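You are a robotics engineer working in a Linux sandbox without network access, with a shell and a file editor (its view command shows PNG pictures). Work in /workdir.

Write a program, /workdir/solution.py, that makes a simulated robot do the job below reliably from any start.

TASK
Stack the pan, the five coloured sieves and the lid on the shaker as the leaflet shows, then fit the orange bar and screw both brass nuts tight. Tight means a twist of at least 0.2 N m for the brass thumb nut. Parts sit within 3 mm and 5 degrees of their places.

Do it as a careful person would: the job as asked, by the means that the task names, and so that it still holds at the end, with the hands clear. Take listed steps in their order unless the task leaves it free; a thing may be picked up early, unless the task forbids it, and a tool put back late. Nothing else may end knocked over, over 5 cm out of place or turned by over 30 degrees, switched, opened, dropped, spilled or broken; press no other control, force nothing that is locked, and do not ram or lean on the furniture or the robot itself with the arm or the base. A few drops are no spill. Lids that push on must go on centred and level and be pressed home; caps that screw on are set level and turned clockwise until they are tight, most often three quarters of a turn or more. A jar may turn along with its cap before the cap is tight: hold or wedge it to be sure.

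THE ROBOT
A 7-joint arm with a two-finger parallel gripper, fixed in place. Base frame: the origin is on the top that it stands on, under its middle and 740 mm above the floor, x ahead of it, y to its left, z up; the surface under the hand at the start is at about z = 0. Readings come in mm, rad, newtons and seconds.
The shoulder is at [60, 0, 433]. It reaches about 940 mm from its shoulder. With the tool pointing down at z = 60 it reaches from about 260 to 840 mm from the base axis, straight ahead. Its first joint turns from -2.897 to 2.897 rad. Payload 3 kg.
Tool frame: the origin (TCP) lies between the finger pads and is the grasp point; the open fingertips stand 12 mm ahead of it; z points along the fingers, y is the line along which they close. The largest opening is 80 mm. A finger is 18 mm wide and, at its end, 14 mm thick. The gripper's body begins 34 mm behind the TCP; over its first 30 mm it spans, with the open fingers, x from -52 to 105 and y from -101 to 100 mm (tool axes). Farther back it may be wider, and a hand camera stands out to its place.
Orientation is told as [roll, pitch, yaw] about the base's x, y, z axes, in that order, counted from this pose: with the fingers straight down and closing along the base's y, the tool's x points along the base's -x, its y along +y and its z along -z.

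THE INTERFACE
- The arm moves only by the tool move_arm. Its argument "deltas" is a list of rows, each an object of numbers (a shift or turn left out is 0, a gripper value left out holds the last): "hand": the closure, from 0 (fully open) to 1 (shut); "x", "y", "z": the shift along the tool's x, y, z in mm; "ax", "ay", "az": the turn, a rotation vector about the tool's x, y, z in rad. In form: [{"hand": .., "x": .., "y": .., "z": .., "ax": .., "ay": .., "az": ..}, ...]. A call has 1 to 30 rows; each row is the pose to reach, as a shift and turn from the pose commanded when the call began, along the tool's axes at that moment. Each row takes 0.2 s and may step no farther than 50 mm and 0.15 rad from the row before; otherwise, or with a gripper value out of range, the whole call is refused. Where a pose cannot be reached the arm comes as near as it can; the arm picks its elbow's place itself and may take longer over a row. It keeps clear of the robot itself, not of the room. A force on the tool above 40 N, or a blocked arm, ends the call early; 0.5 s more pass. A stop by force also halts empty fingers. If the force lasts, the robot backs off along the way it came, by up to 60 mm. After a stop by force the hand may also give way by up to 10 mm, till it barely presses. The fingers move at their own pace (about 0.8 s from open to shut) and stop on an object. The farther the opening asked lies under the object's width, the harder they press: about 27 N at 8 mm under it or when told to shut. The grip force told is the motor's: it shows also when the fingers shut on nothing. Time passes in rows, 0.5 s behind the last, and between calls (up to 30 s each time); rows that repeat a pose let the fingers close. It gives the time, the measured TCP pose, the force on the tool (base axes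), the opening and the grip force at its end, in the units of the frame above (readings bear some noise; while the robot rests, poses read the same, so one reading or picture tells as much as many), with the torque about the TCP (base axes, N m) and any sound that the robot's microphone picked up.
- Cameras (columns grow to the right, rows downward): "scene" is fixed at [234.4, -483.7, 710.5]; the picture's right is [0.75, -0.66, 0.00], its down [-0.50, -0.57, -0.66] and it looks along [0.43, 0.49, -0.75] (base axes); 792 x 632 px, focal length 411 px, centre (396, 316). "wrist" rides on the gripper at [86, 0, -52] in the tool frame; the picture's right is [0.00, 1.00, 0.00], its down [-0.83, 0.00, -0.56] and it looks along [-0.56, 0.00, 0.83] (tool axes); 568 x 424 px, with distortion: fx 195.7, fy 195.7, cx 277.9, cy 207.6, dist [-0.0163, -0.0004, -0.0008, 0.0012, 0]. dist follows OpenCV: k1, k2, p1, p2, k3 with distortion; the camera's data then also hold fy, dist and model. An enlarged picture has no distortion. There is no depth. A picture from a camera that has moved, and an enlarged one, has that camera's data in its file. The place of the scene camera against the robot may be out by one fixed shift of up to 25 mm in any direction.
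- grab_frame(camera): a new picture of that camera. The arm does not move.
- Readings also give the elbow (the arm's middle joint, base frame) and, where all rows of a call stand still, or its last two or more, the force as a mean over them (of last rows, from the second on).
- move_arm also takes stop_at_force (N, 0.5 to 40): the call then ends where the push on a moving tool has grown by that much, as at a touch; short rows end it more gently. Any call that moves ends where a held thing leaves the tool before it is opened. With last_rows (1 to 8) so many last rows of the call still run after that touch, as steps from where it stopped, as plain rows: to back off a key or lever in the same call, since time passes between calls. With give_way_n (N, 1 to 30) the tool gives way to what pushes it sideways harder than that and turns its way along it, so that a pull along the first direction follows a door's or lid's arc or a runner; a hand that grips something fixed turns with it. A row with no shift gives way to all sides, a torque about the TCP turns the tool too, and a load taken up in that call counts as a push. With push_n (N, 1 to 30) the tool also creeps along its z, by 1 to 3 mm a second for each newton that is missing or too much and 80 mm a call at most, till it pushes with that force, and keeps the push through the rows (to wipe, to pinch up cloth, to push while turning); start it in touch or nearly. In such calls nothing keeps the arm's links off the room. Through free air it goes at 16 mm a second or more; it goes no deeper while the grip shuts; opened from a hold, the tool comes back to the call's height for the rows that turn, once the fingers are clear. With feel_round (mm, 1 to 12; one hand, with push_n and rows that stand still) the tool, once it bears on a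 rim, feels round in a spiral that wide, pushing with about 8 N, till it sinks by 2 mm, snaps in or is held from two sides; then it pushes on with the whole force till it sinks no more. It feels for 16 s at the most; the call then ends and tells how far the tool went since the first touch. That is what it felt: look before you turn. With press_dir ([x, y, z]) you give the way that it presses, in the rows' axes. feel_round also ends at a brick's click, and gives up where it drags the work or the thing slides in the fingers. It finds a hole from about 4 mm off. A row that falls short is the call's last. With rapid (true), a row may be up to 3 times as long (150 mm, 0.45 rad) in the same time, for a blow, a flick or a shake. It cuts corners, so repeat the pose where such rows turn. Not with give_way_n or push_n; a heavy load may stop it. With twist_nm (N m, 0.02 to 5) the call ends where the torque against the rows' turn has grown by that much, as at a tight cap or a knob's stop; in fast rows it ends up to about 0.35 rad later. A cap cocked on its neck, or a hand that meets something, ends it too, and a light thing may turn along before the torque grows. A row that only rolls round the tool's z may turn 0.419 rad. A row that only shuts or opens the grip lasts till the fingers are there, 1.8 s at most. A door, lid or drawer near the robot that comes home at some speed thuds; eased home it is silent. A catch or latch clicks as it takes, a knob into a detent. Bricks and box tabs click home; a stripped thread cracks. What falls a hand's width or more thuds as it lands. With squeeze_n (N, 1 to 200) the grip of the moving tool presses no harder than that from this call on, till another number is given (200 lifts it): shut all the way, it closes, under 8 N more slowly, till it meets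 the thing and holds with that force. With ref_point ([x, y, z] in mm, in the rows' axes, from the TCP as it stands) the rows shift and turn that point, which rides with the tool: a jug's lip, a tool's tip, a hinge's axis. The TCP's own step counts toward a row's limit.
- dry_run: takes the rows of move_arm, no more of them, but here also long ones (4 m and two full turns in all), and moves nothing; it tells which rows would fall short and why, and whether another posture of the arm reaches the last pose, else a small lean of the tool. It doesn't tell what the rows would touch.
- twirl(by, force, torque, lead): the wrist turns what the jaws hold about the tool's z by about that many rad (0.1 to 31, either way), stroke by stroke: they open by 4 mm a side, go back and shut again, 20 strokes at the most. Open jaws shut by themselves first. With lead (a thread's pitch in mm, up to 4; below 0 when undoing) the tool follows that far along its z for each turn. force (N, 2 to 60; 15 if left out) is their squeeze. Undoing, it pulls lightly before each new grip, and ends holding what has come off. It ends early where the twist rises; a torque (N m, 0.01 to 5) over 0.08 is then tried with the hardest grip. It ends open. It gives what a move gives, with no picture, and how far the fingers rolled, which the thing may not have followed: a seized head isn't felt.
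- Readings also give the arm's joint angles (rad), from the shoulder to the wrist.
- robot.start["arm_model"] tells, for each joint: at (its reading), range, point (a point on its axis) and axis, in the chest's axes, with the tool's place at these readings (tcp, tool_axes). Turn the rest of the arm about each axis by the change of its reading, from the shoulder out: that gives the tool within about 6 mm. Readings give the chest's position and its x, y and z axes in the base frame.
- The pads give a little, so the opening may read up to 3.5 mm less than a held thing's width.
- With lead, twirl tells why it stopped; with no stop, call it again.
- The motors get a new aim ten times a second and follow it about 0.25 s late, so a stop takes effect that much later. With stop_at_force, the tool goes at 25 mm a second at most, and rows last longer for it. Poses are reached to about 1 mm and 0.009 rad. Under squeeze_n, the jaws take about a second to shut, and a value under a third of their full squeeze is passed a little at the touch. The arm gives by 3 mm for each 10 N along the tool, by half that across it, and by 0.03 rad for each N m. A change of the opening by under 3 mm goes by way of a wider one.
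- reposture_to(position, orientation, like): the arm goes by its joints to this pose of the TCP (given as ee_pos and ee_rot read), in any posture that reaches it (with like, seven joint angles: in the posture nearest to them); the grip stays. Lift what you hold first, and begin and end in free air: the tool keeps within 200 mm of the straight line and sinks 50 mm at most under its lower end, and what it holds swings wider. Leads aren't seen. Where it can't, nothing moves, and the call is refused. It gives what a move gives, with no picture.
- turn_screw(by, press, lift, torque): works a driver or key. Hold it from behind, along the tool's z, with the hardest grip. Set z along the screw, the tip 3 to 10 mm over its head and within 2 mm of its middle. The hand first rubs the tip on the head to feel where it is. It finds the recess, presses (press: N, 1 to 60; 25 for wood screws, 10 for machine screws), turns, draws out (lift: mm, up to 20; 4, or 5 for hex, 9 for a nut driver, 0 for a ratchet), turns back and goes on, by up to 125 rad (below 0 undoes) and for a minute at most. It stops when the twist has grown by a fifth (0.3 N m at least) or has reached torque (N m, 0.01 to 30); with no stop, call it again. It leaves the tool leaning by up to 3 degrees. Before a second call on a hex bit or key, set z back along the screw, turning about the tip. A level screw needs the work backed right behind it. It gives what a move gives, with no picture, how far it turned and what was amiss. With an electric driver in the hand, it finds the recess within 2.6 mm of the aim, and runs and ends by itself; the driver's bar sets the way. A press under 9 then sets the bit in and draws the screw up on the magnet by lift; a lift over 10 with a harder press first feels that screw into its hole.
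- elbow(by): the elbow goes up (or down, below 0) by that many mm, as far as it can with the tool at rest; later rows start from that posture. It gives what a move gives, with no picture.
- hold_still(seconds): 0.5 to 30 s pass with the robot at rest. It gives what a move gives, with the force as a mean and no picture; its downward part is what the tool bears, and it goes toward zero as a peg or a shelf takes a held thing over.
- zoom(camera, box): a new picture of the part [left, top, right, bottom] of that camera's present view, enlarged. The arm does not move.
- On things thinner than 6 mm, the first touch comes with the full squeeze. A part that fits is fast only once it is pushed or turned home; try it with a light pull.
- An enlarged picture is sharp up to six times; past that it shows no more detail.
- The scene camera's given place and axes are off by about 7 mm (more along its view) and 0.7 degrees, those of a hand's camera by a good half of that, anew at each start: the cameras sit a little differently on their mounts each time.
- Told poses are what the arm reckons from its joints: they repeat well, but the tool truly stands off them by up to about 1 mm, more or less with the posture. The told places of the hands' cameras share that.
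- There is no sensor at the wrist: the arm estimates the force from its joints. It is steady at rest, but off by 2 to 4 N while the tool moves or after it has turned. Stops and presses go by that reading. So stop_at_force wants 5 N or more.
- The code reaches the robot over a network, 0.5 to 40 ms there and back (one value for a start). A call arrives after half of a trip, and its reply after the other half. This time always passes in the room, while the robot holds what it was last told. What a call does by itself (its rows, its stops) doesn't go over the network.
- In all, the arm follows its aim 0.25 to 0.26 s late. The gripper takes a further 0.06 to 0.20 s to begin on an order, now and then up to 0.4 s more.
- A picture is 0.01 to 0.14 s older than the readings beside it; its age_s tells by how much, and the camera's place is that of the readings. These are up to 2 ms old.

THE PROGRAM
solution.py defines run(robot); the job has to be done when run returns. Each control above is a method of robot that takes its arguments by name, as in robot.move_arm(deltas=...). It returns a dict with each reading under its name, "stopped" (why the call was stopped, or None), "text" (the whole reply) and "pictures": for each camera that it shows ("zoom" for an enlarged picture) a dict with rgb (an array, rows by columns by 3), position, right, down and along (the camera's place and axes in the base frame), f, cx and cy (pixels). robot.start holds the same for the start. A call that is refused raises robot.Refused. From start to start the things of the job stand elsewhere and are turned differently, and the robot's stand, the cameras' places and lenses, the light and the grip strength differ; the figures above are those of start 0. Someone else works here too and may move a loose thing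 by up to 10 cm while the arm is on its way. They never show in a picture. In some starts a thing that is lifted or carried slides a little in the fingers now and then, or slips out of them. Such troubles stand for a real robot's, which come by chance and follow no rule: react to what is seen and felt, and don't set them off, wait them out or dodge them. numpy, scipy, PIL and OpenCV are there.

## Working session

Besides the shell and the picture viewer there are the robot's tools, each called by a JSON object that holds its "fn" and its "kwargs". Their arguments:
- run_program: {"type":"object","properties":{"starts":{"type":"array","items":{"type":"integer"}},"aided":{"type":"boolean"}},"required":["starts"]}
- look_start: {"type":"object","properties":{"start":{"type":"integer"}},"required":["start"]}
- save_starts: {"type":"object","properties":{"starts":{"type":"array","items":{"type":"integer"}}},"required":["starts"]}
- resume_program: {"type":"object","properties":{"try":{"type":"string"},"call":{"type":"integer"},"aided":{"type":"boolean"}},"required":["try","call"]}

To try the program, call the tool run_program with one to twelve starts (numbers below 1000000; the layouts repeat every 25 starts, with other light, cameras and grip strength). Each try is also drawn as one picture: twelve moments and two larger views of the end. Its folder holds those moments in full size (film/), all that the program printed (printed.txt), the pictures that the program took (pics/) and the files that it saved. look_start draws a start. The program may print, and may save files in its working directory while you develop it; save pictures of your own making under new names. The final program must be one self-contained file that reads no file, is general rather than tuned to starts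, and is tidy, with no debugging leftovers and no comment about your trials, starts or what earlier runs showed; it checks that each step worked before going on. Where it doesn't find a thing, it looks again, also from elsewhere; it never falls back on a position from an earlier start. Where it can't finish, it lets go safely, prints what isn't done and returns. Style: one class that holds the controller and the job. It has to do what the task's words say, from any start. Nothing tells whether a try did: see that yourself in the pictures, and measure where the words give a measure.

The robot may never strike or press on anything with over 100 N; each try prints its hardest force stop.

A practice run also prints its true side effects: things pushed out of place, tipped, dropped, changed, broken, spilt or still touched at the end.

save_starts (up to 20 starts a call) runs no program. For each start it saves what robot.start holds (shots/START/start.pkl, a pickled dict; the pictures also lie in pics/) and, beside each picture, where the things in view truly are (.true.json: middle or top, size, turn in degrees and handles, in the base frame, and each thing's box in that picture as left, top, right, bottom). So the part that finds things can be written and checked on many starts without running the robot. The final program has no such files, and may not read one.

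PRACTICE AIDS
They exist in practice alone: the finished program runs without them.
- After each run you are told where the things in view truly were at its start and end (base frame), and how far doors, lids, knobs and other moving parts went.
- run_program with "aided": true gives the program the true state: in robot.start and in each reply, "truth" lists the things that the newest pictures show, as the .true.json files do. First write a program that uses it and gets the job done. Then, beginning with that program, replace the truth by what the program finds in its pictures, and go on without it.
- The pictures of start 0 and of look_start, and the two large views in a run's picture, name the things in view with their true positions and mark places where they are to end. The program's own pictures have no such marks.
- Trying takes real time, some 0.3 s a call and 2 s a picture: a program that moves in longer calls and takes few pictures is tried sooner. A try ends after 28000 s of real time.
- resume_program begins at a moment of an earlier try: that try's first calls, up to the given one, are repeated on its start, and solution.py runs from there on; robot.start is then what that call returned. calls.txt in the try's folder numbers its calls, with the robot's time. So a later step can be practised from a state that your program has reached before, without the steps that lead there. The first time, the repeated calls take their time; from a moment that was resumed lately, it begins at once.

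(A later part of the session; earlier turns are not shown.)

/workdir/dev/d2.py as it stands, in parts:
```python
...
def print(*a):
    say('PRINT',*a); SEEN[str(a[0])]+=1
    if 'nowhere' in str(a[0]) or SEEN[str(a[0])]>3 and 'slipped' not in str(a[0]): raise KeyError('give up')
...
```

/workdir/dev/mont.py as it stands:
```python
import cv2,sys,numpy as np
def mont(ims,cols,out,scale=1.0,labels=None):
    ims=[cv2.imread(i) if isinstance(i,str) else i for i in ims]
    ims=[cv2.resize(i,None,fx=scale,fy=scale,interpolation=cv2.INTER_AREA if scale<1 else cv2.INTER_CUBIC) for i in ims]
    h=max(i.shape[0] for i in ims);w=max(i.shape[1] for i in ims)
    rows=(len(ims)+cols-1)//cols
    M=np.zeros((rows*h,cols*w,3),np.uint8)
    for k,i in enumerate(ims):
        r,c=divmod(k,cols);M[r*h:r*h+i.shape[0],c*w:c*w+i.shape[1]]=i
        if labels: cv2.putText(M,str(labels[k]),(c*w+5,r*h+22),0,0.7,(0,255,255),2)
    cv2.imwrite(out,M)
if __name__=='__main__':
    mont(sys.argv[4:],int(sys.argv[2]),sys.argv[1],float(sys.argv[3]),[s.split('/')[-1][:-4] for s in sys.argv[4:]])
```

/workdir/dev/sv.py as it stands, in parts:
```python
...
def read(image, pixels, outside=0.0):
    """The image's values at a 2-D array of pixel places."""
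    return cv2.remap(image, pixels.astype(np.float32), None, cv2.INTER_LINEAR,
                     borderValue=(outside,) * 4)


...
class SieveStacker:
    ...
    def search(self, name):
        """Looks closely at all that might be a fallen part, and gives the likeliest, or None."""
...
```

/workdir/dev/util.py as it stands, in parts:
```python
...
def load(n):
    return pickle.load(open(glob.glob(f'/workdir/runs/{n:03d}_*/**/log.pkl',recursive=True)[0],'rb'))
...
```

```bash
cd /workdir/dev && cat s1_vision.py
```

```text
# ------------------------------------------------------------------------------------ pictures


def gradients(rgb):
    """An image with its colour slopes and their noise level."""
    rgb = rgb.astype(np.float32)
    smooth = cv2.GaussianBlur(rgb, (0, 0), 1.1)
    gx, gy = (cv2.Sobel(smooth, -1, *order, scale=1 / 8) for order in ((1, 0), (0, 1)))
    grain = np.percentile(np.sqrt((gx ** 2 + gy ** 2).sum(-1)), 35)
    return dict(rgb=rgb, slopes=(gx, gy), grain=max(0.25, grain))


def make_view(picture):
    """A picture with its camera."""
    axes = np.array([picture["right"], picture["down"], picture["along"]], float)
    return SimpleNamespace(
        **gradients(picture["rgb"]), eye=np.array(picture["position"], float),
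        axes=Rotation.from_matrix(axes).as_matrix(), f=picture["f"],
        centre=np.array([picture["cx"], picture["cy"]]) - 0.5, hand=None)


def camera_pose(view):
    pose = shift(*view.eye)
    pose[:3, :3] = view.axes.T
    return pose


def place_camera(view, pose):
    view.eye, view.axes = pose[:3, 3], pose[:3, :3].T


def project(view, points):
    local = (points - view.eye) @ view.axes.T
    return view.f * local[..., :2] / np.maximum(local[..., 2:], 1e-3) + view.centre


def pixels_per_mm(view, points):
    return view.f / np.maximum((points - view.eye) @ view.axes[2], 1.0)


def read(image, pixels, outside=0.0):
    """The image's values at a 2-D array of pixel places."""
    return cv2.remap(image, pixels.astype(np.float32), None, cv2.INTER_LINEAR,
                     borderValue=(outside,) * 4)


def in_sight(view, points):
    """Which points lie within the picture and not behind the gripper."""
    pixels = project(view, points)
    seen = ((pixels > 2) & (pixels < np.array(view.rgb.shape[1::-1]) - 3)).all(-1)
    if view.hand is not None:
        to_tool = inverse(view.tool)
        eye = apply(to_tool, view.eye)
        rays = apply(to_tool, points) - eye + 1e-9
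        for low, high in view.hand:
            a, b = (low - eye) / rays, (high - eye) / rays
            enter, leave = np.minimum(a, b).max(-1), np.maximum(a, b).min(-1)
            seen &= (enter > leave) | (enter > 1) | (leave < 0)
    return seen


def unhidden(shape, pose, view, points):
    """Which points, given in a shape's frame, show in the view."""
    rays = unit(apply(inverse(pose), view.eye) - points)
    x, y, z = (points[:, None] + rays[:, None] * np.arange(0.7, 90, 1.1)[:, None]).T
    radius, inside = np.hypot(x, y), np.zeros(x.shape, bool)
    for inner, outer, bottom, top in shape.get("tubes", ()):
        inside |= (radius >= inner) & (radius < outer) & (z > bottom) & (z < top)
    for half_x, half_y, top in shape.get("boxes", ()):
        inside |= (abs(x) < half_x) & (abs(y) < half_y) & (z > 0) & (z < top)
    return ~inside.any(0) & in_sight(view, apply(pose, points))


def edges_of(shape, eye):
    """Points on a shape's edges and their tangents, in its frame."""
    edges, around = [], np.cross([0, 0, 1], ring(1, 0, 60))
    circles = shape["circles"] + shape.get("holes", [])
    for x, radius, z in circles if eye[2] > 0 else shape.get("underside", circles):
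        edges.append((ring(radius, z, 60, x), around))
    for half_x, half_y, z in shape.get("frames", ()):
        edges.append((lattice(span(half_x - 3, 6), [-half_y, half_y], z), [1, 0, 0]))
        edges.append((lattice([-half_x, half_x], span(half_y - 3, 4), z), [0, 1, 0]))
    for x, radius, bottom, top in shape.get("posts", ()):
        graze = np.arccos(min(1, radius / np.hypot(eye[0] - x, eye[1])))
        for angle in np.arctan2(eye[1], eye[0] - x) + np.array([-graze, graze]):
            edges.append((lattice(x + radius * np.cos(angle), radius * np.sin(angle),
                                  np.linspace(bottom, top, 10)), [0, 0, 1]))
    return (np.concatenate([points for points, _ in edges]),
            np.concatenate([np.broadcast_to(way, points.shape) for points, way in edges]))


def outline(shape, pose, view):
    """A shape's visible edge points (in its frame) and the edges' normals in the picture."""
    points, tangents = edges_of(shape, apply(inverse(pose), view.eye))
    seen = unhidden(shape, pose, view, points)
    points, tangents = points[seen], tangents[seen]
    along = unit(project(view, apply(pose, points + 0.1 * tangents))
                 - project(view, apply(pose, points)))
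    return points, along[:, ::-1] * [1, -1]


def doubled(directions):
    """Directions in a plane with their angles doubled, so that opposite ones become the same."""
    x, y = directions[:, 0], directions[:, 1]
    return np.c_[x * x - y * y, 2 * x * y]


def edge_field(slopes, grain, blur):
    """Each pixel's edge direction as a double-angle vector, nearly one long on a clear edge."""
    gx, gy = slopes
    field = np.dstack([(gx * gx - gy * gy).sum(-1), 2 * (gx * gy).sum(-1)])
    field = cv2.GaussianBlur(field, (0, 0), blur)
    power = np.linalg.norm(field, axis=-1)
    around = cv2.GaussianBlur(power, (0, 0), 2 + 2 * blur)
    return field / (0.7 * power + 0.5 * around + float(2.5 * grain) ** 2)[..., None]


def best_match(shape, view, pose, freedom):
    """Searches round a pose, from coarse to fine, for the one whose outline lies best on edges.

    freedom: how far each of the pose's six numbers may be off.
    """
    points, normals = outline(shape, pose, view)
    if len(points) < 20:
        return pose
    thinning = len(points) // 160 + 1
    points, wanted = points[::thinning], doubled(normals[::thinning])
    levers = np.r_[1, 1, 1, np.sqrt((points ** 2).sum(1).mean() - (points ** 2).mean(0))]
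    scale, chance = pixels_per_mm(view, pose[:3, 3]), np.random.default_rng(0)
    steps = chance.uniform(-1, 1, (1500, 6)) * freedom
    for coarseness in np.geomspace(max(1.2, (levers * freedom).max() / 4), 0.4, 6):
        turns = Rotation.from_rotvec(steps[:, 3:]).as_matrix()
        pixels = project(view, apply(pose, points @ turns.transpose(0, 2, 1) + steps[:, None, :3]))
        left, top = (max(0, int(pixels[..., i].min()) - 8) for i in (0, 1))
        right, bottom = (int(pixels[..., i].max()) + 8 for i in (0, 1))
        field = edge_field([s[top:bottom, left:right] for s in view.slopes], view.grain,
                           np.clip(0.5 * coarseness * scale, 0.5, 10))
        scores = (read(field, pixels - (left, top)) * wanted).sum((1, 2))
        best = steps[np.argsort(-scores)[:25]]
        jitter = chance.normal(size=(600, 6)) * np.minimum(freedom, coarseness / levers) / 2
        steps = np.r_[best, np.repeat(best, 24, 0) + jitter].clip(np.negative(freedom), freedom)
    return nudged(pose, steps[0])


def edge_marks(shape, pose, view, reach):
    """The picture's edges that lie within reach (mm) of the outline's points."""
    points, normals = outline(shape, pose, view)
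    if not len(points):
        return None
    world = apply(pose, points)
    pixels, scale = project(view, world), pixels_per_mm(view, world)
    taps = np.linspace(-1, 1, 31)
    offsets = np.maximum(reach * scale, 2.0)[:, None] * taps
    gx, gy = (read(s, pixels[:, None] + offsets[..., None] * normals[:, None])
              for s in view.slopes)
    nx, ny = normals.T[..., None, None]
    across = np.linalg.norm(gx * nx + gy * ny, axis=-1)
    along = np.linalg.norm(gx * ny - gy * nx, axis=-1)
    peak = (across > 2.5 * view.grain) & (across > 2 * along)
    peak[:, 1:-1] &= (across[:, 1:-1] >= across[:, :-2]) & (across[:, 1:-1] > across[:, 2:])
    peak[:, [0, -1]] = False
    best = (peak * np.sqrt(across) * np.exp(-1.5 * taps ** 2)).argmax(1)
    found = peak.any(1)
    pixels += offsets[np.arange(len(points)), best, None] * normals
    return SimpleNamespace(view=view, points=points[found], normals=normals[found],
                           pixels=pixels[found], sought=len(points),
                           noise=np.hypot(0.6, 0.12 * scale[found]))


def misfit(marks, pose):
    """How far each edge mark lies off the outline, in units of its noise."""
    offsets = project(marks.view, apply(pose, marks.points)) - marks.pixels
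    return (offsets * marks.normals).sum(1) / marks.noise


def solve(errors, step, freedom, rounds=5):
    """Adjusts step to make errors(step) small, giving little heed to those that stay large.

    freedom: how far each of step's numbers is likely to be from zero.
    """
    freedom = np.asarray(freedom, float)
    for _ in range(rounds):
        now = errors(step)
        slopes = np.array([errors(step + 1e-3 * row) - now for row in np.diag(freedom)]) * 1e3
        weighted = slopes / (1 + (now / max(1, 2 * np.median(abs(now)))) ** 2)
        step = step - freedom * np.linalg.solve(weighted @ slopes.T + 9 * np.eye(len(step)),
                                                weighted @ now + 9 * step / freedom)
    return step


def locate(shape, view, expected, freedom):
    """A shape's pose near the expected one, and the share of its outline that lies on edges."""
    pose = best_match(shape, view, expected, freedom)
    step = step_between(expected, pose)
    for reach in (1.3, 0.9, 0.8):
        marks = edge_marks(shape, pose, view, reach)
        if marks is None or len(marks.points) < 20:
            return pose, 0.0
        step = solve(lambda trial, m=marks: misfit(m, nudged(expected, trial)), step, freedom)
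        pose = nudged(expected, step)
    return pose, (abs(misfit(marks, pose)) < 2).sum() / max(50, marks.sought)


def flatten(view, plane, half_x, half_y, step):
    """The picture laid out on a plane: the grid's points, their colours and which are seen."""
    x, y = np.meshgrid(span(half_x, step), span(half_y, step))
    points = apply(plane, np.dstack([x, y, 0 * x]))
    return points, read(view.rgb, project(view, points)), in_sight(view, points)


def peaks(score, spacing, count, least):
    """Rows and columns of the highest local maxima."""
    tops = (score >= cv2.dilate(score, np.ones((spacing, spacing)))) & (score > least)
    return sorted(zip(*np.nonzero(tops)), key=lambda place: -score[place])[:count]


def turned_grid(half, step, yaw):
    """The coordinates of a square grid's points along axes that are turned by yaw."""
    x, y = np.meshgrid(*[np.arange(-(half // step), half // step + 1) * step] * 2)
    return x * np.cos(yaw) + y * np.sin(yaw), y * np.cos(yaw) - x * np.sin(yaw)


def zone_mean(image, zone):
    return cv2.filter2D(image.astype(np.float32), -1, (zone / zone.sum()).astype(np.float32))


def shaker_guesses(view, around, half, step):
    """Poses where the picture shows a bright ring on a dark mat within a bright border."""
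    points, rgb, seen = flatten(view, shift(*around[:2], SEAT_Z + 3), half, half, step)
    light = np.log(rgb.mean(-1) + 20)
    radius = np.hypot(*turned_grid(110, step, 0))
    inner = zone_mean(light, radius < 32)
    hoop = zone_mean(light, abs(radius - 38.5) < 3) - inner
    yaws = np.arange(18) * np.pi / 18
    scores = []
    for yaw in yaws:
        a, b = turned_grid(110, step, yaw)
        beyond = np.maximum(abs(a) - 87, abs(b) - 45)
        mat = (beyond < -3) & (radius > 45)
        dark = np.max([inner, zone_mean(light, mat & (a > 0)), zone_mean(light, mat & (a < 0))], 0)
        border = np.minimum(*(zone_mean(light, (abs(beyond - 4) < 4) & (side * b > 0))
                              for side in (-1, 1)))
        scores.append(border - dark)
    score = np.sqrt(np.max(scores, 0).clip(0) * hoop.clip(0))
    score *= zone_mean(seen, radius < 60) > 0.9
    return [shift(*points[i, j, :2]) @ turn(z=yaws[np.argmax([s[i, j] for s in scores])])
            for i, j in peaks(score, 25, 4, 0.08)]


def find_shaker(views, around, half):
    """The shaker's pose as the best of these views shows it, or None."""
    found = [(0.55, None)]
    for view in views:
        for pose in shaker_guesses(view, around, half, 3):
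            pose, quality = locate(SHAPES["shaker"], view, pose, (10, 10, 10, 0.02, 0.02, 0.13))
            found.append((quality, levelled(pose, 0)))
    return max(found, key=lambda entry: entry[0])[1]


def calibrate(views, mount, shaker):
    """The wrist camera's pose in the tool frame and the shaker's pose that best fit the views."""
    shape, marks = SHAPES["shaker"], []
    for view in views:
        pose, quality = locate(shape, view, shaker, (18, 18, 12, 0.02, 0.02, 0.05))
        if quality > 0.5:
            marks.append(edge_marks(shape, pose, view, 0.8))
    if len(marks) < 3:
        return None

    def poses(trial):
        for view in views:
            place_camera(view, view.tool @ nudged(mount, trial[:6]))
        return nudged(mount, trial[:6]), nudged(shaker, trial[6:])

    def errors(trial):
        pose = poses(trial)[1]
        return np.concatenate([misfit(m, pose) for m in marks])

    step = np.zeros(12)
    for _ in range(3):
        step = solve(errors, step, (4, 4, 4, 0.01, 0.01, 0.01, 10, 10, 0.2, 0.002, 0.002, 0.1))
        marks = [edge_marks(shape, poses(step)[1], m.view, 0.8) for m in marks]
    return poses(step)


def stitched(tiles):
    """One view made of enlarged pictures that were all taken from the same pose."""
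    f = tiles[0].f
    corners = np.concatenate([(np.array([(1, 1), np.array(t.rgb.shape[1::-1]) - 2]) - t.centre)
                              * f / t.f for t in tiles])
    centre, (width, height) = -corners.min(0), np.ptp(corners, axis=0).astype(int)
    rays = (np.dstack(np.meshgrid(np.arange(width), np.arange(height))) - centre) / f
    rgb = np.full((height, width, 3), np.nan, np.float32)
    for tile in tiles:
        rgb = np.where(np.isnan(rgb), read(tile.rgb, rays * tile.f + tile.centre, np.nan), rgb)
    return SimpleNamespace(**{**vars(tiles[0]), **gradients(np.nan_to_num(rgb)), "centre": centre})


def part_guesses(shape, view, area, count=10):
    """Upright poses on the table where the picture has edges like those of a shape's top face.

    area: a pose on the table with the half length and half width to search round it.
    """
    plane, half_x, half_y = area
    step = 1.0 if max(shape["half"]) < 20 else 2.0
    grid, rgb, _ = flatten(view, plane @ shift(z=shape["face"]), half_x, half_y, step)
    field = edge_field(gradients(rgb)["slopes"], view.grain, 0.8)
    points, tangents = edges_of(shape, np.array([0, 0, 1000]))
    top, reach = abs(points[:, 2] - shape["face"]) < 2, int(np.hypot(*shape["half"]) / step) + 1
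    yaws = np.arange(0, np.pi, 0.07) if "frames" in shape else [0.0]
    score, which = np.zeros(grid.shape[:2], np.float32), np.zeros(grid.shape[:2])
    for yaw in yaws:
        columns, rows, _ = np.rint(apply(turn(z=yaw), points[top]) / step).astype(int).T + reach
        kernel = np.zeros((2 * reach + 1, 2 * reach + 1, 2), np.float32)
        np.add.at(kernel, (rows, columns), -doubled(apply(turn(z=yaw), tangents[top])) / top.sum())
        match = sum(cv2.filter2D(field[..., i], -1, kernel[..., i]) for i in (0, 1))
        score, which = np.maximum(score, match), np.where(match > score, yaw, which)
    return [shift(*grid[place][:2]) @ turn(z=yaw_of(plane) + which[place])
            for place in peaks(score, 9, count, 0.22)]


def shade(hue, saturation, brightness):
    """A colour as a point in a space where distance tells unlikeness."""
    angle = np.radians(hue)
    return np.array([saturation * np.cos(angle), saturation * np.sin(angle),
                     0.2 * np.log(brightness + 1)])


def identify(form, pose, view, names):
    """The named part that a thing of this form is most like in colour; None if it is like none."""
    shape, shades = SHAPES[form], []
    for x, radius, z in shape["paint"]:
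        points = ring(radius, z, 60, x)
        points = apply(pose, points[unhidden(shape, pose, view, points)])
        if len(points):
            rgb = np.median(read(view.rgb, project(view, points)[None]), 1, keepdims=True)
            shades.append(shade(*cv2.cvtColor(rgb, cv2.COLOR_RGB2HSV)[0, 0]))
    if not shades:
        return None
    seen = np.mean(shades, 0)
    seen[:2] = max((each[:2] for each in shades), key=np.linalg.norm)  # glare pales a colour
    doubt, name = min((np.linalg.norm(seen - shade(*COLOURS[name])), name)
                      for name in names if form_of(name) == form)
    return make_part(name, pose, doubt) if doubt < 0.35 else None


def find_parts(view, area, names):
    """Those of the named parts that stand upright on the bench within an area."""
    found = []
    for form in sorted(set(map(form_of, names))):
        shape = SHAPES[form]
        for guess in part_guesses(shape, view, area):
            pose, quality = locate(shape, view, guess, leeway(shape, 4, 1.5, 0.01))
            part = identify(form, pose, view, names) if quality > LEAST_QUALITY else None
            if part:
                found.append(make_part(part.name, levelled(pose, 0), part.doubt + 1 - quality))
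    return found


def ways_to_lie(part):
    """The poses over the origin, each with its rest, in which a part may lie after a fall."""
    shape, lies = part.shape, []
    if part.name == "nut":
        for level in (shift(), shift(z=SEAT_Z)):
            lies += [(level, UPRIGHT), (level, UPSIDE_DOWN)]
            lies += [(level @ spin, ON_ITS_SIDE) for spin in same_looks(shape)[::2]]
    else:
        lies += [(shift(z=z), UPRIGHT) for z in (0, 12, 24, 36)]
        for slope in (turn(*axis) for axis in np.r_[ring(0.25, 0, 8), ring(0.55, 0, 12)]):
            lies.append((shift(z=np.hypot(*slope[2, :2] * shape["half"])) @ slope, UPRIGHT))
    return [(turn(z=yaw_of(footing(part))) @ base @ rest, rest) for base, rest in lies]


def scrutinize(part, view):
    """How a part lies that shows about where expected: it may have tumbled or rest on things."""
    def tried(pose, rest, sideways, upward, tilt):
        yaw = leeway(part.shape, sideways, upward, tilt)[5] if abs(rest[2, 2]) > 0.5 else 0.3
        freedom = np.array([(sideways, sideways, upward), (tilt, tilt, yaw)]) @ abs(rest[:3, :3])
        pose, quality = locate(part.shape, view, pose, freedom.ravel())
        return make_part(part.name, pose, 1 - quality, rest)

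    best = tried(part.pose, part.rest, 6, 3, 0.05)
    if best.doubt > 0.2:
        is_nut, others = part.name == "nut", []
        face = [0, 0, 9 if is_nut else part.shape["face"]]
        ray = apply(part.pose, face) - view.eye
        for pose, rest in ways_to_lie(part):
            point = apply(pose, face) - view.eye
            others.append(tried(shift(*ray * point[2] / ray[2] - point) @ pose, rest,
                                *((8, 1.5, 0.02) if is_nut else (12, 7, 0.18))))
        best = min([best] + [other for other in others if other.doubt < best.doubt - 0.06],
                   key=lambda each: each.doubt)
    base = footing(best)
    if base[2, 3] < 3 and tilt_of(base) < 0.06:
        best.pose = levelled(base, 0) @ best.rest
    return best


def bench_map(view, area):
    """A grid on the bench, which of its points are seen bare and which are seen covered."""
    grid, rgb, seen = flatten(view, *area, MAP_STEP)
    light = np.log(cv2.GaussianBlur(rgb, (0, 0), 0.7) + 10)
    chroma = light[..., :2] - light[..., 1:]
    near = seen & (np.linalg.norm(grid - area[0][:3, 3], axis=-1) < 280)
    likeness = (chroma @ [1, 1j]) / complex(*np.median(chroma[near], 0))
    bare = ((abs(np.angle(likeness)) < 0.3) & (abs(likeness) > 0.45) & (abs(likeness) < 1.7)
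            & (light.mean(-1) > np.median(light[near]) - 0.75))
    bare = cv2.morphologyEx(bare.astype(np.uint8), cv2.MORPH_CLOSE, np.ones((3, 3))) > 0
    return grid, seen & bare, seen & ~bare


def leaflet_balls(grid, bare, covered, grid_yaw):
    """The leaning leaflet as balls, found by its long straight foot; none if it isn't seen."""
    half = LEAFLET_WIDTH / 2
    best, foot = 0.55, None
    for yaw in np.r_[span(0.3, 0.03), np.pi + span(0.3, 0.03)]:
        a, b = turned_grid(half + 60, MAP_STEP, yaw)
        behind = abs(b - 15) < 15
        score = (zone_mean(covered, behind & (abs(a) < half))
                 * zone_mean(bare, (abs(b + 10) < 10) & (abs(a) < half))
                 * (2 + zone_mean(bare, behind & (abs(abs(a) - half - 25) < 20))) / 3)
        if score.max() > best:
            best = score.max()
            foot = shift(*grid.reshape(-1, 3)[score.argmax()]) @ turn(z=grid_yaw + yaw)
    if foot is None:
        return np.zeros((0, 4))
    sheet = lattice(span(half, 21), 0, np.linspace(0, LEAFLET_HEIGHT, 14))
    return balls_at(apply(foot @ turn(x=-LEAFLET_LEAN), sheet), 6)


def clutter_balls(grid, covered, eye, known):
    """Low heaps of balls where the bench is covered by something other than the known balls."""
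    depth = cv2.distanceTransform(covered.astype(np.uint8), cv2.DIST_L2, 3)[::3, ::3] * MAP_STEP
    fringe = (depth > 0) & (depth < 50)
    points = grid[::3, ::3][fringe]
    points[:, 2] = np.minimum(10 + 1.5 * depth[fringe], 55)
    stretch = eye[2] / (eye[2] - known[:, 2])
    shadows = eye[:2] + (known[:, :2] - eye[:2]) * stretch[:, None]
    return balls_at(points[(cdist(points[:, :2], shadows) > 20 + known[:, 3] * stretch).all(1)], 5)
```

```bash
cd /workdir/runs && cat 030_start12/out.txt | cut -c1-260 | head -30; grep -n 'NOTE\|PRINT' 030_start18/out.txt | cut -c1-330; cat ../dev/t13.py ../dev/t22.py ../dev/ed.py
```

```text
  23.7   route 0.7s (-0.0,-60.0,320.0|z -0.000,-0.000,-1.0|x -90)
  31.5  bearings mount [-3.02 -2.36 -7.1   3.62  0.77 -3.55] drift [-0.11  0.13] q 0.91 (-0.1,0.1,0.2|z -0.000,-0.000,1.0|x 0)
  31.5 FIT pan
  34.1  survey 38.3s lid(173.8,118.7,0.0) bar(-52.4,134.0,0.0) blue(-305.6,13.4,0.0) red(-172.9,-70.5,0.0) green(181.2,-33.0,0.0) yellow(12.3,-180.1,0.0) black(-305.2,189.6,0.0) pan(311.4,134.5,0.0) nut(190.5,-201.7,0.0) nut(302.0,-116.9,0.0) leaflet [ 60. 267
  34.1  plan plan_grasp 1.0s ('31.4', '(275.7,144.1,79.1|z 0.076,0.285,-1.0|x -105)', '(275.7,144.1,29.1|z 0.076,0.285,-1.0|x -105)', '[ 1.12  1.27  0.25  1.04  0.    0.66 -0.93]')
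  50.4   exam 17 approach pan q0.49 False (294.2,107.5,16.6|z 0.009,0.623,0.8|x -0) d [-17.2 -27.   16.6]
  50.4 PRINT Setback: the pan isn't where it was seen
  57.5 FIT pan
  60.9  survey 17.1s lid(173.7,118.6,0.0) bar(-52.7,133.8,0.0) green(181.2,-33.0,0.0) blue(-305.7,13.1,0.0) red(-173.0,-70.5,0.0) yellow(12.5,-180.2,0.0) black(-305.5,189.6,0.0) pan(334.2,183.0,0.0) nut(190.7,-201.7,0.0) nut(302.2,-116.9,0.0) leaflet [ 60. 267
  60.9  plan plan_grasp 0.2s None
  60.9  plan plan_press 0.1s None
  60.9 PRINT Setback: the hand can't get at the pan
  71.9 FIT pan
  72.8  survey 26.1s lid(173.6,118.5,0.0) bar(-52.7,133.6,0.0) blue(-305.9,13.1,0.0) green(181.1,-33.1,0.0) red(-173.1,-70.5,0.0) yellow(12.5,-180.1,0.0) pan(334.0,182.7,0.0) black(-305.7,189.7,0.0) nut(190.6,-201.6,0.0) nut(302.1,-116.9,0.0) leaflet [ 60. 267
  72.8  plan plan_grasp 0.2s None
  72.8  plan plan_press 0.1s None
  72.8 PRINT Setback: the hand can't get at the pan
  83.8 FIT pan
  84.7  survey 13.3s lid(173.6,118.5,0.0) bar(-52.7,133.6,0.0) blue(-306.0,13.1,0.0) green(181.1,-33.1,0.0) red(-173.1,-70.6,0.0) yellow(12.5,-180.1,0.0) pan(334.1,182.6,0.0) black(-305.7,189.6,0.0) nut(190.6,-201.5,0.0) nut(302.2,-116.8,0.0) leaflet [ 60. 267
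  84.7  plan plan_grasp 0.2s None
  84.7  plan plan_press 0.1s None
  84.7 PRINT Setback: the hand can't get at the pan
  94.9 FIT pan
  95.9  survey 14.2s lid(173.6,118.5,0.0) bar(-52.7,133.6,0.0) blue(-305.9,13.0,0.0) green(181.0,-33.2,0.0) red(-173.1,-70.5,0.0) yellow(12.5,-180.1,0.0) pan(333.9,182.4,0.0) black(-305.7,189.7,0.0) nut(190.6,-201.6,0.0) nut(302.2,-116.8,0.0) leaflet [ 60. 267
  95.9  plan plan_grasp 0.2s None
  95.9  plan plan_press 0.1s None
  95.9 PRINT Setback: the hand can't get at the pan
  95.9 CRASH Traceback (most recent call last):
  File "solution.py", line 1462, in persist
    step(*arguments)
38: 148.1   NOTE move (-83.3,126.5,42.7|z -0.004,0.003,-1.0|x -105) [1.4, 1.7, 2.0] 22.0 stopped in row 2: the force on the tool changed by as much as was asked; the commanded pose now lies on the row's line, as far along as the tool got
39: 148.1 PRINT Setback: the hand met something on its way to the yellow
103: 329.6   NOTE move (-73.7,-6.5,271.7|z 0.002,-0.008,-1.0|x -15) [-0.8, 0.3, 1.5] 0.0 stopped in row 5: the held thing left the tool; the commanded pose is now the measured one
104: 329.6 PRINT Setback: the nut slipped out of the fingers
114: 360.2   NOTE move (-73.8,-0.1,242.3|z -0.001,0.005,-1.0|x -75) [-1.9, 0.9, -1.9] 26.0 stopped in row 8: the force on the tool changed by as much as was asked; the commanded pose now lies on the row's line, as far along as the tool got
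120: 474.3   NOTE roll (-74.2,0.5,233.7|z 0.001,0.005,-1.0|x -80) [-2.1, -0.1, 0.3] 25.8 stopped in row 7: the force on the tool passed its limit at 40 N (the readings are from after the stop); the commanded pose is now the measured one
123: 519.9   NOTE roll (-74.3,0.5,234.7|z 0.001,0.007,-1.0|x -78) [0.4, 1.1, 0.2] 25.6 stopped in row 7: the force on the tool passed its limit at 40 N (the readings are from after the stop); the commanded pose is now the measured one
125: 552.3   NOTE roll (-74.1,1.4,235.2|z -0.000,0.005,-1.0|x -87) [-0.1, 1.7, -2.7] 25.8 stopped in row 7: the force on the tool passed its limit at 40 N (the readings are from after the stop); the commanded pose is now the measured one
135: 591.1   NOTE move (73.5,-0.0,241.8|z -0.003,0.001,-1.0|x -15) [0.3, -0.3, 1.5] 26.2 stopped in row 8: the force on the tool changed by as much as was asked; the commanded pose now lies on the row's line, as far along as the tool got
142: 694.3 PRINT The stack is built and clamped.
# offline planning check on a saved state
from sv import *
from util import *
import time
def restore(pat):
    s=SieveStacker.__new__(SieveStacker); s.shunned=[]; vars(s).update(pickle.load(open(glob.glob('../runs/'+pat)[0]+'/state.pkl','rb'))); s.shunned=[]; return s
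if __name__=='__main__':
  for pat,xy in (('024_start8',(218,-33)),('024_start17',(244,-29)),('024_start19',(248,-24)),('024_start8',(224,-12)),('024_start8',(205,0))):
    s=restore(pat); p=make_part('blue',shift(*xy)); s.loose=[p]; t=time.time()
    w=s.plan_grasp(p,s.seats()[1].pose)
    print(pat,'%.1f'%(time.time()-t),w and (round(w.cost,1),w.poses[-1][:3,3],w.poses[-1][:3,2],w.joints))
    try: print(len(s.route(w.joints)))
    except Exception as e: print(e)
from t13 import *
for pat,name,P in (('028_start19','bar',None),('028_start2','nut',(70.1,69.4)),('026_start12','bar',None)):
    s=restore(pat); s.drift=np.zeros(2); s.set_shaker(s.shaker)
    pose={'028_start19':shift(468,-287)@turn(z=np.radians(133)),'028_start2':shift(569,-180),'026_start12':shift(48,528)@turn(z=np.radians(26))}[pat]
    p=make_part(name,pose); s.loose=[p]; t=time.time()
    w=s.plan_grasp(p,s.seats()[len(s.fitted)].pose); print(pat,len(s.fitted),'grasp',w and (w.cost,apply(inverse(s.shaker),w.poses[1][:3,3]),tilt_of(w.poses[1])),time.time()-t)
    w=s.plan_press(p); print('  press',w and (w.cost,apply(inverse(p.pose),w.poses[1][:3,3]),tilt_of(w.poses[1])),time.time()-t)
    if w: r=s.plan_slide(p,w.poses[1]); print('  pull',None if r is None else r[:3,3]@s.shaker[:3,:3],time.time()-t)
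class Ed:
    def __init__(s,f): s.f='/workdir/dev/'+f; s.s=open(s.f).read()
    def rep(s,a,b):
        assert a in s.s,('missing',a[:60]); s.s=s.s.replace(a,b); return s
    def sub(s,a,b,new):
        i=s.s.index(a); j=s.s.index(b,i+1) if b else len(s.s); s.s=s.s[:i]+new+s.s[j:]; return s
    def save(s): open(s.f,'w').write(s.s)
```

```bash
cd /workdir/dev && cat > t24.py <<'EOF'
import glob,re,numpy as np
for d in sorted(glob.glob('../runs/0[123]*_start*')):
    try: t=open(d+'/out.txt').read()
    except: continue
    m=re.search(r'END.*shaker \[\s*(\S+)\s+(\S+?)\s*\] (\S+)',t)
    if not m: continue
    sx,sy,a=map(float,m.groups()); a=np.radians(a); R=np.array([[np.cos(a),-np.sin(a)],[np.sin(a),np.cos(a)]])
    prev=None; why=None
    for l in t.split('\n'):
        if 'PRINT' in l: why=l
        if ' survey ' in l:
            cur={n:np.array([float(x),float(y)]) for n,x,y in re.findall(r'(\w+)\((-?[\d.]+),(-?[\d.]+),',l)}
            if prev and why and 'slipped' not in why:
                for n in cur:
                    if n in prev and n!='nut' and np.linalg.norm(cur[n]-prev[n])>15:
                        A=R@prev[n]+[sx,sy]; B=R@cur[n]+[sx,sy]
                        print(d[8:],l[:7],n,A.round(),B.round(),'moved %.0f  D %.0f -> %.0f   base %.0f -> %.0f'%(np.linalg.norm(A-B),np.hypot(A[0]-60,A[1]),np.hypot(B[0]-60,B[1]),np.hypot(*A),np.hypot(*B)))
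            prev=cur
EOF
python3 t24.py; python3 - <<'EOF'
import json,glob,numpy as np
for k in range(25):
    f=glob.glob(f'/workdir/shots/{k}/pics/*scene*.true.json')
    t=json.load(open(f[0]))
    if k==0: print(str(t)[:600])
    th=t if isinstance(t,list) else t.get('things')
    out=[]
    for e in th:
        c=e.get('centre') or e.get('middle') or e.get('top')
        D=np.hypot(c[0]-60,c[1])
        if any(w in e['name'] for w in('sieve','pan','lid','bar','nut')) and (D>740 or D<330): out.append('%s %.0f'%(e['name'],D))
    print(k,out)
EOF
```

```text
024_start10   47.0  pan [ 656. -394.] [ 694. -361.] moved 51  D 714 -> 729   base 765 -> 782
024_start17   68.6  bar [ 689. -126.] [ 847. -377.] moved 297  D 641 -> 872   base 700 -> 927
024_start17   68.6  pan [ 859. -269.] [ 351. -426.] moved 532  D 843 -> 516   base 900 -> 552
024_start2  118.1  pan [ 742. -316.] [402. 181.] moved 602  D 751 -> 387   base 806 -> 441
024_start20   78.5  pan [ 874. -202.] [ 351. -428.] moved 570  D 839 -> 518   base 897 -> 554
024_start20  152.4  blue [258.  -2.] [365. -45.] moved 115  D 198 -> 308   base 258 -> 368
024_start4  105.4  blue [225. -11.] [ 657. -306.] moved 523  D 165 -> 670   base 225 -> 724
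024_start4  340.0  bar [449. -23.] [517. -23.] moved 67  D 390 -> 457   base 450 -> 517
026_start11  155.1  blue [222. -41.] [ 406. -371.] moved 378  D 167 -> 508   base 226 -> 550
026_start12   65.2  pan [303. 787.] [362. 457.] moved 335  D 823 -> 548   base 843 -> 583
026_start12  132.8  blue [-47. 263.] [-33. 372.] moved 110  D 284 -> 383   base 267 -> 373
026_start14  135.9  blue [  12. -176.] [-155. -300.] moved 208  D 182 -> 369   base 177 -> 337
026_start17   63.9  pan [ 859. -270.] [ 505. -554.] moved 454  D 843 -> 711   base 900 -> 750
026_start17  134.2  bar [ 847. -378.] [ 316. -174.] moved 569  D 873 -> 309   base 927 -> 361
026_start17  134.2  blue [244. -27.] [577. -58.] moved 335  D 186 -> 520   base 245 -> 580
026_start19  233.1  bar [ 567. -396.] [ 468. -286.] moved 148  D 643 -> 499   base 692 -> 549
026_start19  233.1  black [352.  46.] [301.  11.] moved 61  D 296 -> 242   base 355 -> 302
026_start2   98.5  blue [224.  31.] [ 359. -322.] moved 377  D 167 -> 439   base 227 -> 482
026_start2  116.8  blue [ 359. -322.] [ 421. -299.] moved 66  D 439 -> 469   base 482 -> 517
026_start7   97.4  blue [240. -31.] [ 358. -349.] moved 339  D 183 -> 459   base 242 -> 500
026_start7  115.2  blue [ 358. -349.] [ 435. -343.] moved 77  D 459 -> 508   base 500 -> 554
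026_start8   96.7  bar [ 529. -346.] [ 420. -350.] moved 110  D 583 -> 502   base 632 -> 547
026_start8   96.7  blue [217. -31.] [569. -80.] moved 355  D 160 -> 516   base 220 -> 575
028_start12   72.2  bar [ 48. 528.] [101. 644.] moved 128  D 528 -> 646   base 530 -> 652
028_start12   72.2  pan [305. 786.] [363. 456.] moved 335  D 823 -> 548   base 843 -> 583
028_start12  138.2  bar [101. 644.] [ 48. 528.] moved 128  D 646 -> 528   base 652 -> 530
028_start12  138.2  blue [-45. 263.] [-32. 343.] moved 82  D 283 -> 355   base 267 -> 345
028_start12  205.7  bar [ 48. 527.] [100. 644.] moved 128  D 527 -> 645   base 529 -> 652
028_start12  225.1  bar [100. 644.] [ 47. 528.] moved 128  D 645 -> 528   base 652 -> 530
028_start14   99.6  blue [  12. -176.] [ -95. -259.] moved 135  D 183 -> 302   base 177 -> 276
028_start15  234.2  black [142. 243.] [581.  24.] moved 490  D 256 -> 521   base 281 -> 581
028_start2   52.9  pan [ 740. -318.] [ 822. -320.] moved 82  D 750 -> 827   base 805 -> 882
028_start2   92.7  pan [ 822. -320.] [ 512. -478.] moved 348  D 827 -> 657   base 882 -> 700
028_start2  162.9  blue [225.  30.] [288.   4.] moved 68  D 168 -> 228   base 227 -> 288
028_start2  428.6  bar [ 552. -100.] [388.  46.] moved 219  D 502 -> 332   base 560 -> 391
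028_start21  111.0  blue [211.  34.] [ 336. -301.] moved 357  D 154 -> 408   base 213 -> 451
028_start5   53.7  pan [749. 261.] [758. 167.] moved 95  D 737 -> 718   base 793 -> 777
030_start12   60.9  pan [305. 786.] [286. 836.] moved 54  D 823 -> 866   base 843 -> 884
030_start18  154.2  yellow [341. 342.] [397. 316.] moved 62  D 443 -> 462   base 483 -> 508
030_start23   60.6  pan [293. 775.] [240. 858.] moved 99  D 809 -> 876   base 828 -> 891
{'time_s': 0.0, 'things': [{'name': 'sieve pan', 'centre': [783.0, -360.0, 15.0], 'size': [78.0, 78.0, 30.0], 'yaw': -37.0, 'tilt': 0, 'foot_top_z': [0.0, 30.0], 'box': [541, 352, 585, 392]}, {'name': 'blue sieve', 'centre': [342.0, -127.0, 15.0], 'size': [78.0, 78.0, 30.0], 'yaw': -66.0, 'tilt': 0, 'foot_top_z': [0.0, 30.0], 'box': [286, 407, 333, 454]}, {'name': 'green sieve', 'centre': [471.0, -380.0, 15.0], 'size': [78.0, 78.0, 30.0], 'yaw': 76.0, 'tilt': 0, 'foot_top_z': [0.0, 30.0], 'box': [441, 462, 491, 516]}, {'name': 'yellow sieve', 'centre': [466.0, -35.0, 15.0], 'size': [78.0, 78.0
0 ['sieve pan 808', 'blue sieve 309', 'black sieve 306']
1 ['sieve pan 747', 'blue sieve 220', 'black sieve 318']
2 ['sieve pan 751', 'blue sieve 168', 'red sieve 292']
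3 ['sieve pan 784', 'blue sieve 147', 'red sieve 294']
4 ['blue sieve 164', 'red sieve 298', 'black sieve 289']
5 ['blue sieve 204', 'black sieve 302', 'brass thumb nut 761']
6 ['sieve pan 795', 'red sieve 313', 'black sieve 301', 'brass thumb nut 783']
7 ['blue sieve 182', 'black sieve 259', 'clamp bar 320']
8 ['blue sieve 161', 'red sieve 323', 'black sieve 258']
9 ['blue sieve 257', 'black sieve 298', 'brass thumb nut 767']
10 ['blue sieve 191', 'black sieve 326', 'brass thumb nut 821', 'brass thumb nut 805']
11 ['sieve pan 786', 'blue sieve 166', 'red sieve 320', 'brass thumb nut 792', 'brass thumb nut 761']
12 ['sieve pan 823', 'blue sieve 283', 'red sieve 302']
13 ['sieve pan 771', 'blue sieve 193']
14 ['sieve pan 782', 'blue sieve 183', 'yellow sieve 316', 'red sieve 287', 'brass thumb nut 796']
15 ['sieve pan 760', 'blue sieve 262', 'black sieve 256']
16 ['blue sieve 216', 'yellow sieve 329', 'brass thumb nut 824']
17 ['sieve pan 845', 'blue sieve 186', 'black sieve 304', 'clamp bar 309', 'brass thumb nut 805']
18 ['sieve pan 758', 'blue sieve 260']
19 ['sieve pan 799', 'blue sieve 190', 'black sieve 294']
20 ['sieve pan 839', 'blue sieve 198', 'red sieve 326', 'black sieve 328']
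21 ['blue sieve 155', 'yellow sieve 264', 'black sieve 318']
22 ['sieve pan 741', 'red sieve 295', 'black sieve 321', 'brass thumb nut 764']
23 ['sieve pan 809', 'brass thumb nut 741']
24 ['sieve pan 810', 'red sieve 327', 'black sieve 277']
```

```bash
cd /workdir/runs && ls 030_start18 | head -20; ls | tail -20; cat 030_start18/printed.txt | tail -5; sed -n 100,142p 030_start18/out.txt | cut -c1-200; grep -h 'passed its limit' 0*/out.txt | cut -c1-170 | tail -20
```

```text
calls.txt
film
film.png
log.pkl
out.txt
pics
printed.txt
solution.py
state.pkl
028_start15
028_start18
028_start19
028_start2
028_start21
028_start5
029_start14
029_start15
029_start17
029_start5
029_start6
029_start8
030_start1
030_start12
030_start18
030_start19
030_start2
030_start22
030_start23
030_start24
 322.5  plan plan_delivery 0.6s ('5.0', '(-74.0,-125.0,271.9|z 0.002,-0.001,-1.0|x -15)', '(-74.0,-0.0,241.9|z 0.002,-0.001,-1.0|x -15)', '[ 0.38 -0.35 -0.16  2.92 -0.1   0.57 -2.57]')
 322.5   route 0.4s (125.0,-240.0,200.0|z 0.000,0.000,-1.0|x -36)
 327.6   meas 65 measure_held/deliver nut q0.95 (-74.2,-124.6,257.8|z -0.004,0.004,1.0|x -15) d [0.  0.1 0. ]
 329.6   NOTE move (-73.7,-6.5,271.7|z 0.002,-0.008,-1.0|x -15) [-0.8, 0.3, 1.5] 0.0 stopped in row 5: the held thing left the tool; the commanded pose is now the measured one
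 329.6 PRINT Setback: the nut slipped out of the fingers
 331.8 FIT nut
 334.0  survey 7.7s nut(-71.2,-103.2,0.0) nut(299.5,-135.5,0.0) leaflet [-40. 303. 132.] clutter 788
 334.0  plan plan_grasp 0.1s ('5.7', '(-71.2,-103.2,64.5|z 0.000,0.000,-1.0|x -90)', '(-71.2,-103.2,14.5|z 0.000,0.000,-1.0|x -90)', '[ 0.3   0.53  0.    2.76  0.   -0.15 -1.27]')
 339.1   route 0.4s (-71.2,-103.2,130.0|z -0.000,0.000,-1.0|x -90)
 342.7   exam 72 approach nut q0.91 True (-71.2,-103.8,0.0|z 0.000,0.000,1.0|x 0) d [ 0.  -0.6  0. ]
 348.5  plan plan_delivery 0.5s ('3.5', '(-74.1,-125.2,271.9|z -0.003,0.004,-1.0|x -75)', '(-74.1,-0.2,241.9|z -0.003,0.004,-1.0|x -75)', '[ 0.43 -0.35 -0.23  2.91 -0.13  0.57 -1.5 ]')
 348.5   route 0.4s (-125.0,-130.0,110.0|z 0.000,0.000,-1.0|x -97)
 352.2   meas 73 measure_held/deliver nut q0.99 (-74.1,-125.5,257.2|z -0.001,-0.000,1.0|x 15) d [ 0.  -0.3  0.1]
 354.2   meas 74 measure_held/lower_onto/deliver nut q0.97 (-74.5,0.4,258.2|z -0.002,-0.000,1.0|x 15) d [-0.  -0.1  0. ]
 360.2   NOTE move (-73.8,-0.1,242.3|z -0.001,0.005,-1.0|x -75) [-1.9, 0.9, -1.9] 26.0 stopped in row 8: the force on the tool changed by as much as was asked; the commanded pose now lies on the row's
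 360.2    mv lower_onto [ 0.3 -0.2 -0.9  3.7 -1.  -1.2] [-1.9, 0.9, -1.9] 26.0
 360.2   meas 75 measure_held/lower_onto/deliver nut q0.97 (-73.8,-0.0,227.7|z -0.000,-0.004,1.0|x 15) d [-0.1  0.3 -0.3]
 362.6   meas 76 deliver nut q0.90 (-73.9,0.0,227.7|z -0.002,-0.005,1.0|x 15) d [0.1 0.  0.2]
 362.6  plan tighten 0.1s ('1.0', '(-74.0,-0.0,272.0|z 0.000,0.000,-1.0|x -120)', '(-74.0,-0.0,242.0|z 0.000,0.000,-1.0|x -120)', '[ 0.56 -0.19 -0.    2.76 -0.    0.57 -0.49]')
 463.1   stroke 0.9 0.30- (-74.4,-0.2,233.8
 474.3   NOTE roll (-74.2,0.5,233.7|z 0.001,0.005,-1.0|x -80) [-2.1, -0.1, 0.3] 25.8 stopped in row 7: the force on the tool passed its limit at 40 N (the readings are from after the stop); the comman
 488.9   stroke 0.9 0.29+ (-74.6,0.5,233.6
 515.6   stroke 0.9 0.25+ (-74.5,0.1,234.8
 519.9   NOTE roll (-74.3,0.5,234.7|z 0.001,0.007,-1.0|x -78) [0.4, 1.1, 0.2] 25.6 stopped in row 7: the force on the tool passed its limit at 40 N (the readings are from after the stop); the commande
 541.3   stroke 0.9 0.19+ (-73.8,-0.1,234.8
 552.3   NOTE roll (-74.1,1.4,235.2|z -0.000,0.005,-1.0|x -87) [-0.1, 1.7, -2.7] 25.8 stopped in row 7: the force on the tool passed its limit at 40 N (the readings are from after the stop); the comma
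 567.4   stroke 0.9 0.30+ (-74.0,-0.2,234.8
 568.3   meas 77 gauge/tighten nut q0.79 (-73.9,-0.1,220.1|z -0.002,-0.001,1.0|x 15) d [ 0.1 -0.1  0.1]
 568.3 FIT nut
 568.3  plan plan_grasp 0.2s ('4.6', '(299.5,-135.5,64.5|z -0.000,0.000,-1.0|x -30)', '(299.5,-135.5,14.5|z -0.000,0.000,-1.0|x -30)', '[ 0.1   1.04  0.    1.44 -0.    0.66 -2.52]')
 570.1   route 0.5s (-0.0,0.0,320.0|z -0.000,0.000,-1.0|x -16)
 574.3   exam 78 approach nut q0.86 True (298.7,-136.1,0.0|z 0.000,0.000,1.0|x -0) d [-0.8 -0.6  0. ]
 579.9  plan plan_delivery 0.5s ('2.9', '(73.7,-124.5,272.0|z 0.002,-0.001,-1.0|x -15)', '(73.7,0.5,242.0|z 0.002,-0.001,-1.0|x -15)', '[ 0.28  0.06 -0.11  2.46  0.01  0.62 -2.71]')
 583.1   meas 79 measure_held/deliver nut q0.96 (74.6,-124.8,258.4|z -0.009,0.000,1.0|x 15) d [0.6 0.2 0.7]
 585.1   meas 80 measure_held/lower_onto/deliver nut q0.95 (74.4,1.0,258.4|z -0.003,-0.003,1.0|x 15) d [ 0.1 -0.   0. ]
 591.1   NOTE move (73.5,-0.0,241.8|z -0.003,0.001,-1.0|x -15) [0.3, -0.3, 1.5] 26.2 stopped in row 8: the force on the tool changed by as much as was asked; the commanded pose now lies on the row's l
 591.1    mv lower_onto [ 0.3  0.  -0.9  2.6  0.9 -3.2] [0.3, -0.3, 1.5] 26.2
 591.1   meas 81 measure_held/lower_onto/deliver nut q0.93 (74.3,-0.1,227.9|z -0.005,-0.001,1.0|x 15) d [-0.1  0.  -0.2]
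 593.4   meas 82 deliver nut q0.76 (74.1,-0.0,227.8|z -0.006,-0.001,1.0|x 15) d [ 0.1 -0.   0.3]
 593.4  plan tighten 0.0s ('1.0', '(74.0,-0.0,272.0|z -0.000,0.000,-1.0|x -75)', '(74.0,-0.0,242.0|z -0.000,0.000,-1.0|x -75)', '[ 0.41  0.15  0.    2.33  0.    0.66 -1.42]')
 692.0   stroke 0.9 0.36+ (73.7,-0.2,233.9
 692.9   meas 83 gauge/tighten nut q0.79 (73.8,0.0,220.6|z -0.003,-0.000,1.0|x 15) d [-0.2  0.1  0.6]
 694.3 PRINT The stack is built and clamped.
STOP stopped in row 7: the force on the tool passed its limit at 40 N (the readings are from after the stop); the commanded pose is now the measured one
stopped in row 7: the force on the tool passed its limit at 40 N (the readings are from after the stop); the commanded pose is now the measured one
STOP stopped in row 7: the force on the tool passed its limit at 40 N (the readings are from after the stop); the commanded pose is now the measured one
stopped in row 7: the force on the tool passed its limit at 40 N (the readings are from after the stop); the commanded pose is now the measured one
STOP stopped in row 7: the force on the tool passed its limit at 40 N (the readings are from after the stop); the commanded pose is now the measured one
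stopped in row 7: the force on the tool passed its limit at 40 N (the readings are from after the stop); the commanded pose is now the measured one
STOP stopped in row 3: the force on the tool passed its limit at 40 N (the readings are from after the stop); the commanded pose is now the measured one
 497.8   NOTE roll (-74.6,0.4,234.9|z 0.001,0.002,-1.0|x -115) [0.1, -0.1, 0.4] 26.2 stopped in row 9: the force on the tool passed its limit at 40 N (the readings are fr
 456.9   NOTE roll (-74.9,-1.1,234.6|z 0.005,0.003,-1.0|x -83) [-1.7, -2.1, -1.1] 26.0 stopped in row 7: the force on the tool passed its limit at 40 N (the readings are 
 607.8   NOTE roll (-73.8,-0.5,234.8|z -0.002,0.002,-1.0|x -91) [1.8, 0.2, -0.3] 26.0 stopped in row 7: the force on the tool passed its limit at 40 N (the readings are f
 474.3   NOTE roll (-74.2,0.5,233.7|z 0.001,0.005,-1.0|x -80) [-2.1, -0.1, 0.3] 25.8 stopped in row 7: the force on the tool passed its limit at 40 N (the readings are fr
 519.9   NOTE roll (-74.3,0.5,234.7|z 0.001,0.007,-1.0|x -78) [0.4, 1.1, 0.2] 25.6 stopped in row 7: the force on the tool passed its limit at 40 N (the readings are from
 552.3   NOTE roll (-74.1,1.4,235.2|z -0.000,0.005,-1.0|x -87) [-0.1, 1.7, -2.7] 25.8 stopped in row 7: the force on the tool passed its limit at 40 N (the readings are f
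```

```bash
cd /workdir/dev && cat e11.py e5.py build.sh show.py util.py
```

```text
# test harness: mess parts up, then do the job
class Mess(Dev):
    def fit(s,target):
        todo=s.__dict__.setdefault('todo',['green','red','lid','nut','nut','bar'])
        rng=s.__dict__.setdefault('rng',np.random.default_rng(int(abs(s.mount[0,3])*1000)))
        name=target.name
        if name in todo and not hasattr(target,'messed'):
            target.messed=1; todo.remove(name)
            def go(T):
                w=s.plan([(0,[T(y)]) for y in span(3,.5)],s.opening)
                if w: s.travel(w.joints)
            s.pick_up(s.find(target),target.pose)
            if s.held:
                if name=='nut':
                    spot=s.free_spots(SHAPES['sieve'],s.shaker@shift(rng.uniform(-100,200),100))[0][1]
                    go(lambda y:shift(z=62)@spot@turn(z=y)@FINGERS_DOWN@turn(y=1.3))
                else:
                    a=rng.uniform(0,6.3); r=rng.uniform(15,55); where={'green':'bar','red':'black'}.get(name)
                    o=[p for p in s.loose if p.name==where]
                    P=o[0].pose@shift(r*np.cos(a),r*np.sin(a)*(.6 if where=='bar' else 1),70) if o else s.shaker@shift(60,-72,60) if name=='lid' else s.shaker@shift(50,-110,60)@turn(z=1.5)
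                    go(lambda y:P@turn(z=y if name!='bar' else np.pi*(y>0))@inverse(s.held.pose))
                s.release(); s.move(shift(z=30)@s.tool); raise Setback('TEST '+name+' slipped')
        return super().fit(target)
Dev=Mess
def restore(robot,path):
    s=Dev.__new__(Dev); vars(s).update(pickle.load(open(path+'/state.pkl','rb'))); s.robot=robot; ME.append(s)
    s.held=None
    r=robot.hold_still(seconds=0.5); s.note(r)
    s.lens=make_view(robot.grab_frame(camera='wrist')['pictures']['wrist'])
    return s
#!/bin/bash
cd /workdir/dev; cat s0_head.py s1_vision.py s2_arm.py s3_job.py > sv.py; cat sv.py "$@" > ../solution.py; python3 -c "import ast;ast.parse(open('/workdir/solution.py').read())"; wc -l ../solution.py
# show.py run scale cols idx...
from sv import *
from util import *
p=glob.glob('../runs/'+sys.argv[1])[0]; S,L=pickle.load(open(p+'/log.pkl','rb')); ims=[];lab=[]
for a in sys.argv[4:]:
    d=L[int(a.strip('r'))]; v=mkview(d); img=im(v)
    if 'pose' in d and 'r' not in a: draw(img,v,SHAPES[form_of(d['name'])],d['pose'])
    ims.append(img); lab.append(a+' '+d.get('name',''))
mont(ims,int(sys.argv[3]),'a.png',float(sys.argv[2]),lab)
import pickle,cv2,numpy as np,sys,glob
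from mont import mont
np.set_printoptions(precision=2,suppress=True,linewidth=200)
def load(n):
    return pickle.load(open(glob.glob(f'/workdir/runs/{n:03d}_*/**/log.pkl',recursive=True)[0],'rb'))
def bgr(d): return np.ascontiguousarray(d['rgb'][...,::-1])
def views(path):
    import sv
    from types import SimpleNamespace
    S,L=pickle.load(open(path+'/log.pkl','rb')); out=[]
    for d in L:
        v=sv.make_view(dict(rgb=d['rgb'],right=d['axes'][0],down=d['axes'][1],along=d['axes'][2],position=d['eye'],f=d['f'],cx=0,cy=0))
        for k in d:
            if k!='rgb': setattr(v,k,d[k])
        out.append(v)
    return S,out
def im(v): return np.ascontiguousarray(v.rgb[...,::-1]).astype(np.uint8)
def draw(img,v,shape,T,col=(0,255,0)):
    import sv
    p,_=sv.outline(shape,T,v)
    for u in sv.project(v,sv.apply(T,p)): cv2.circle(img,(int(round(u[0]*4)),int(round(u[1]*4))),3,col,-1,cv2.LINE_AA,2)
    return img
def mkview(d):
    import sv
    v=sv.make_view(dict(rgb=d['rgb'],right=d['axes'][0],down=d['axes'][1],along=d['axes'][2],position=d['eye'],f=d['f'],cx=0,cy=0))
    for k in d:
        if k not in('rgb','grain'): setattr(v,k,d[k])
    return v
def log(pat): return pickle.load(open(glob.glob('/workdir/runs/'+pat)[0]+'/log.pkl','rb'))
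```

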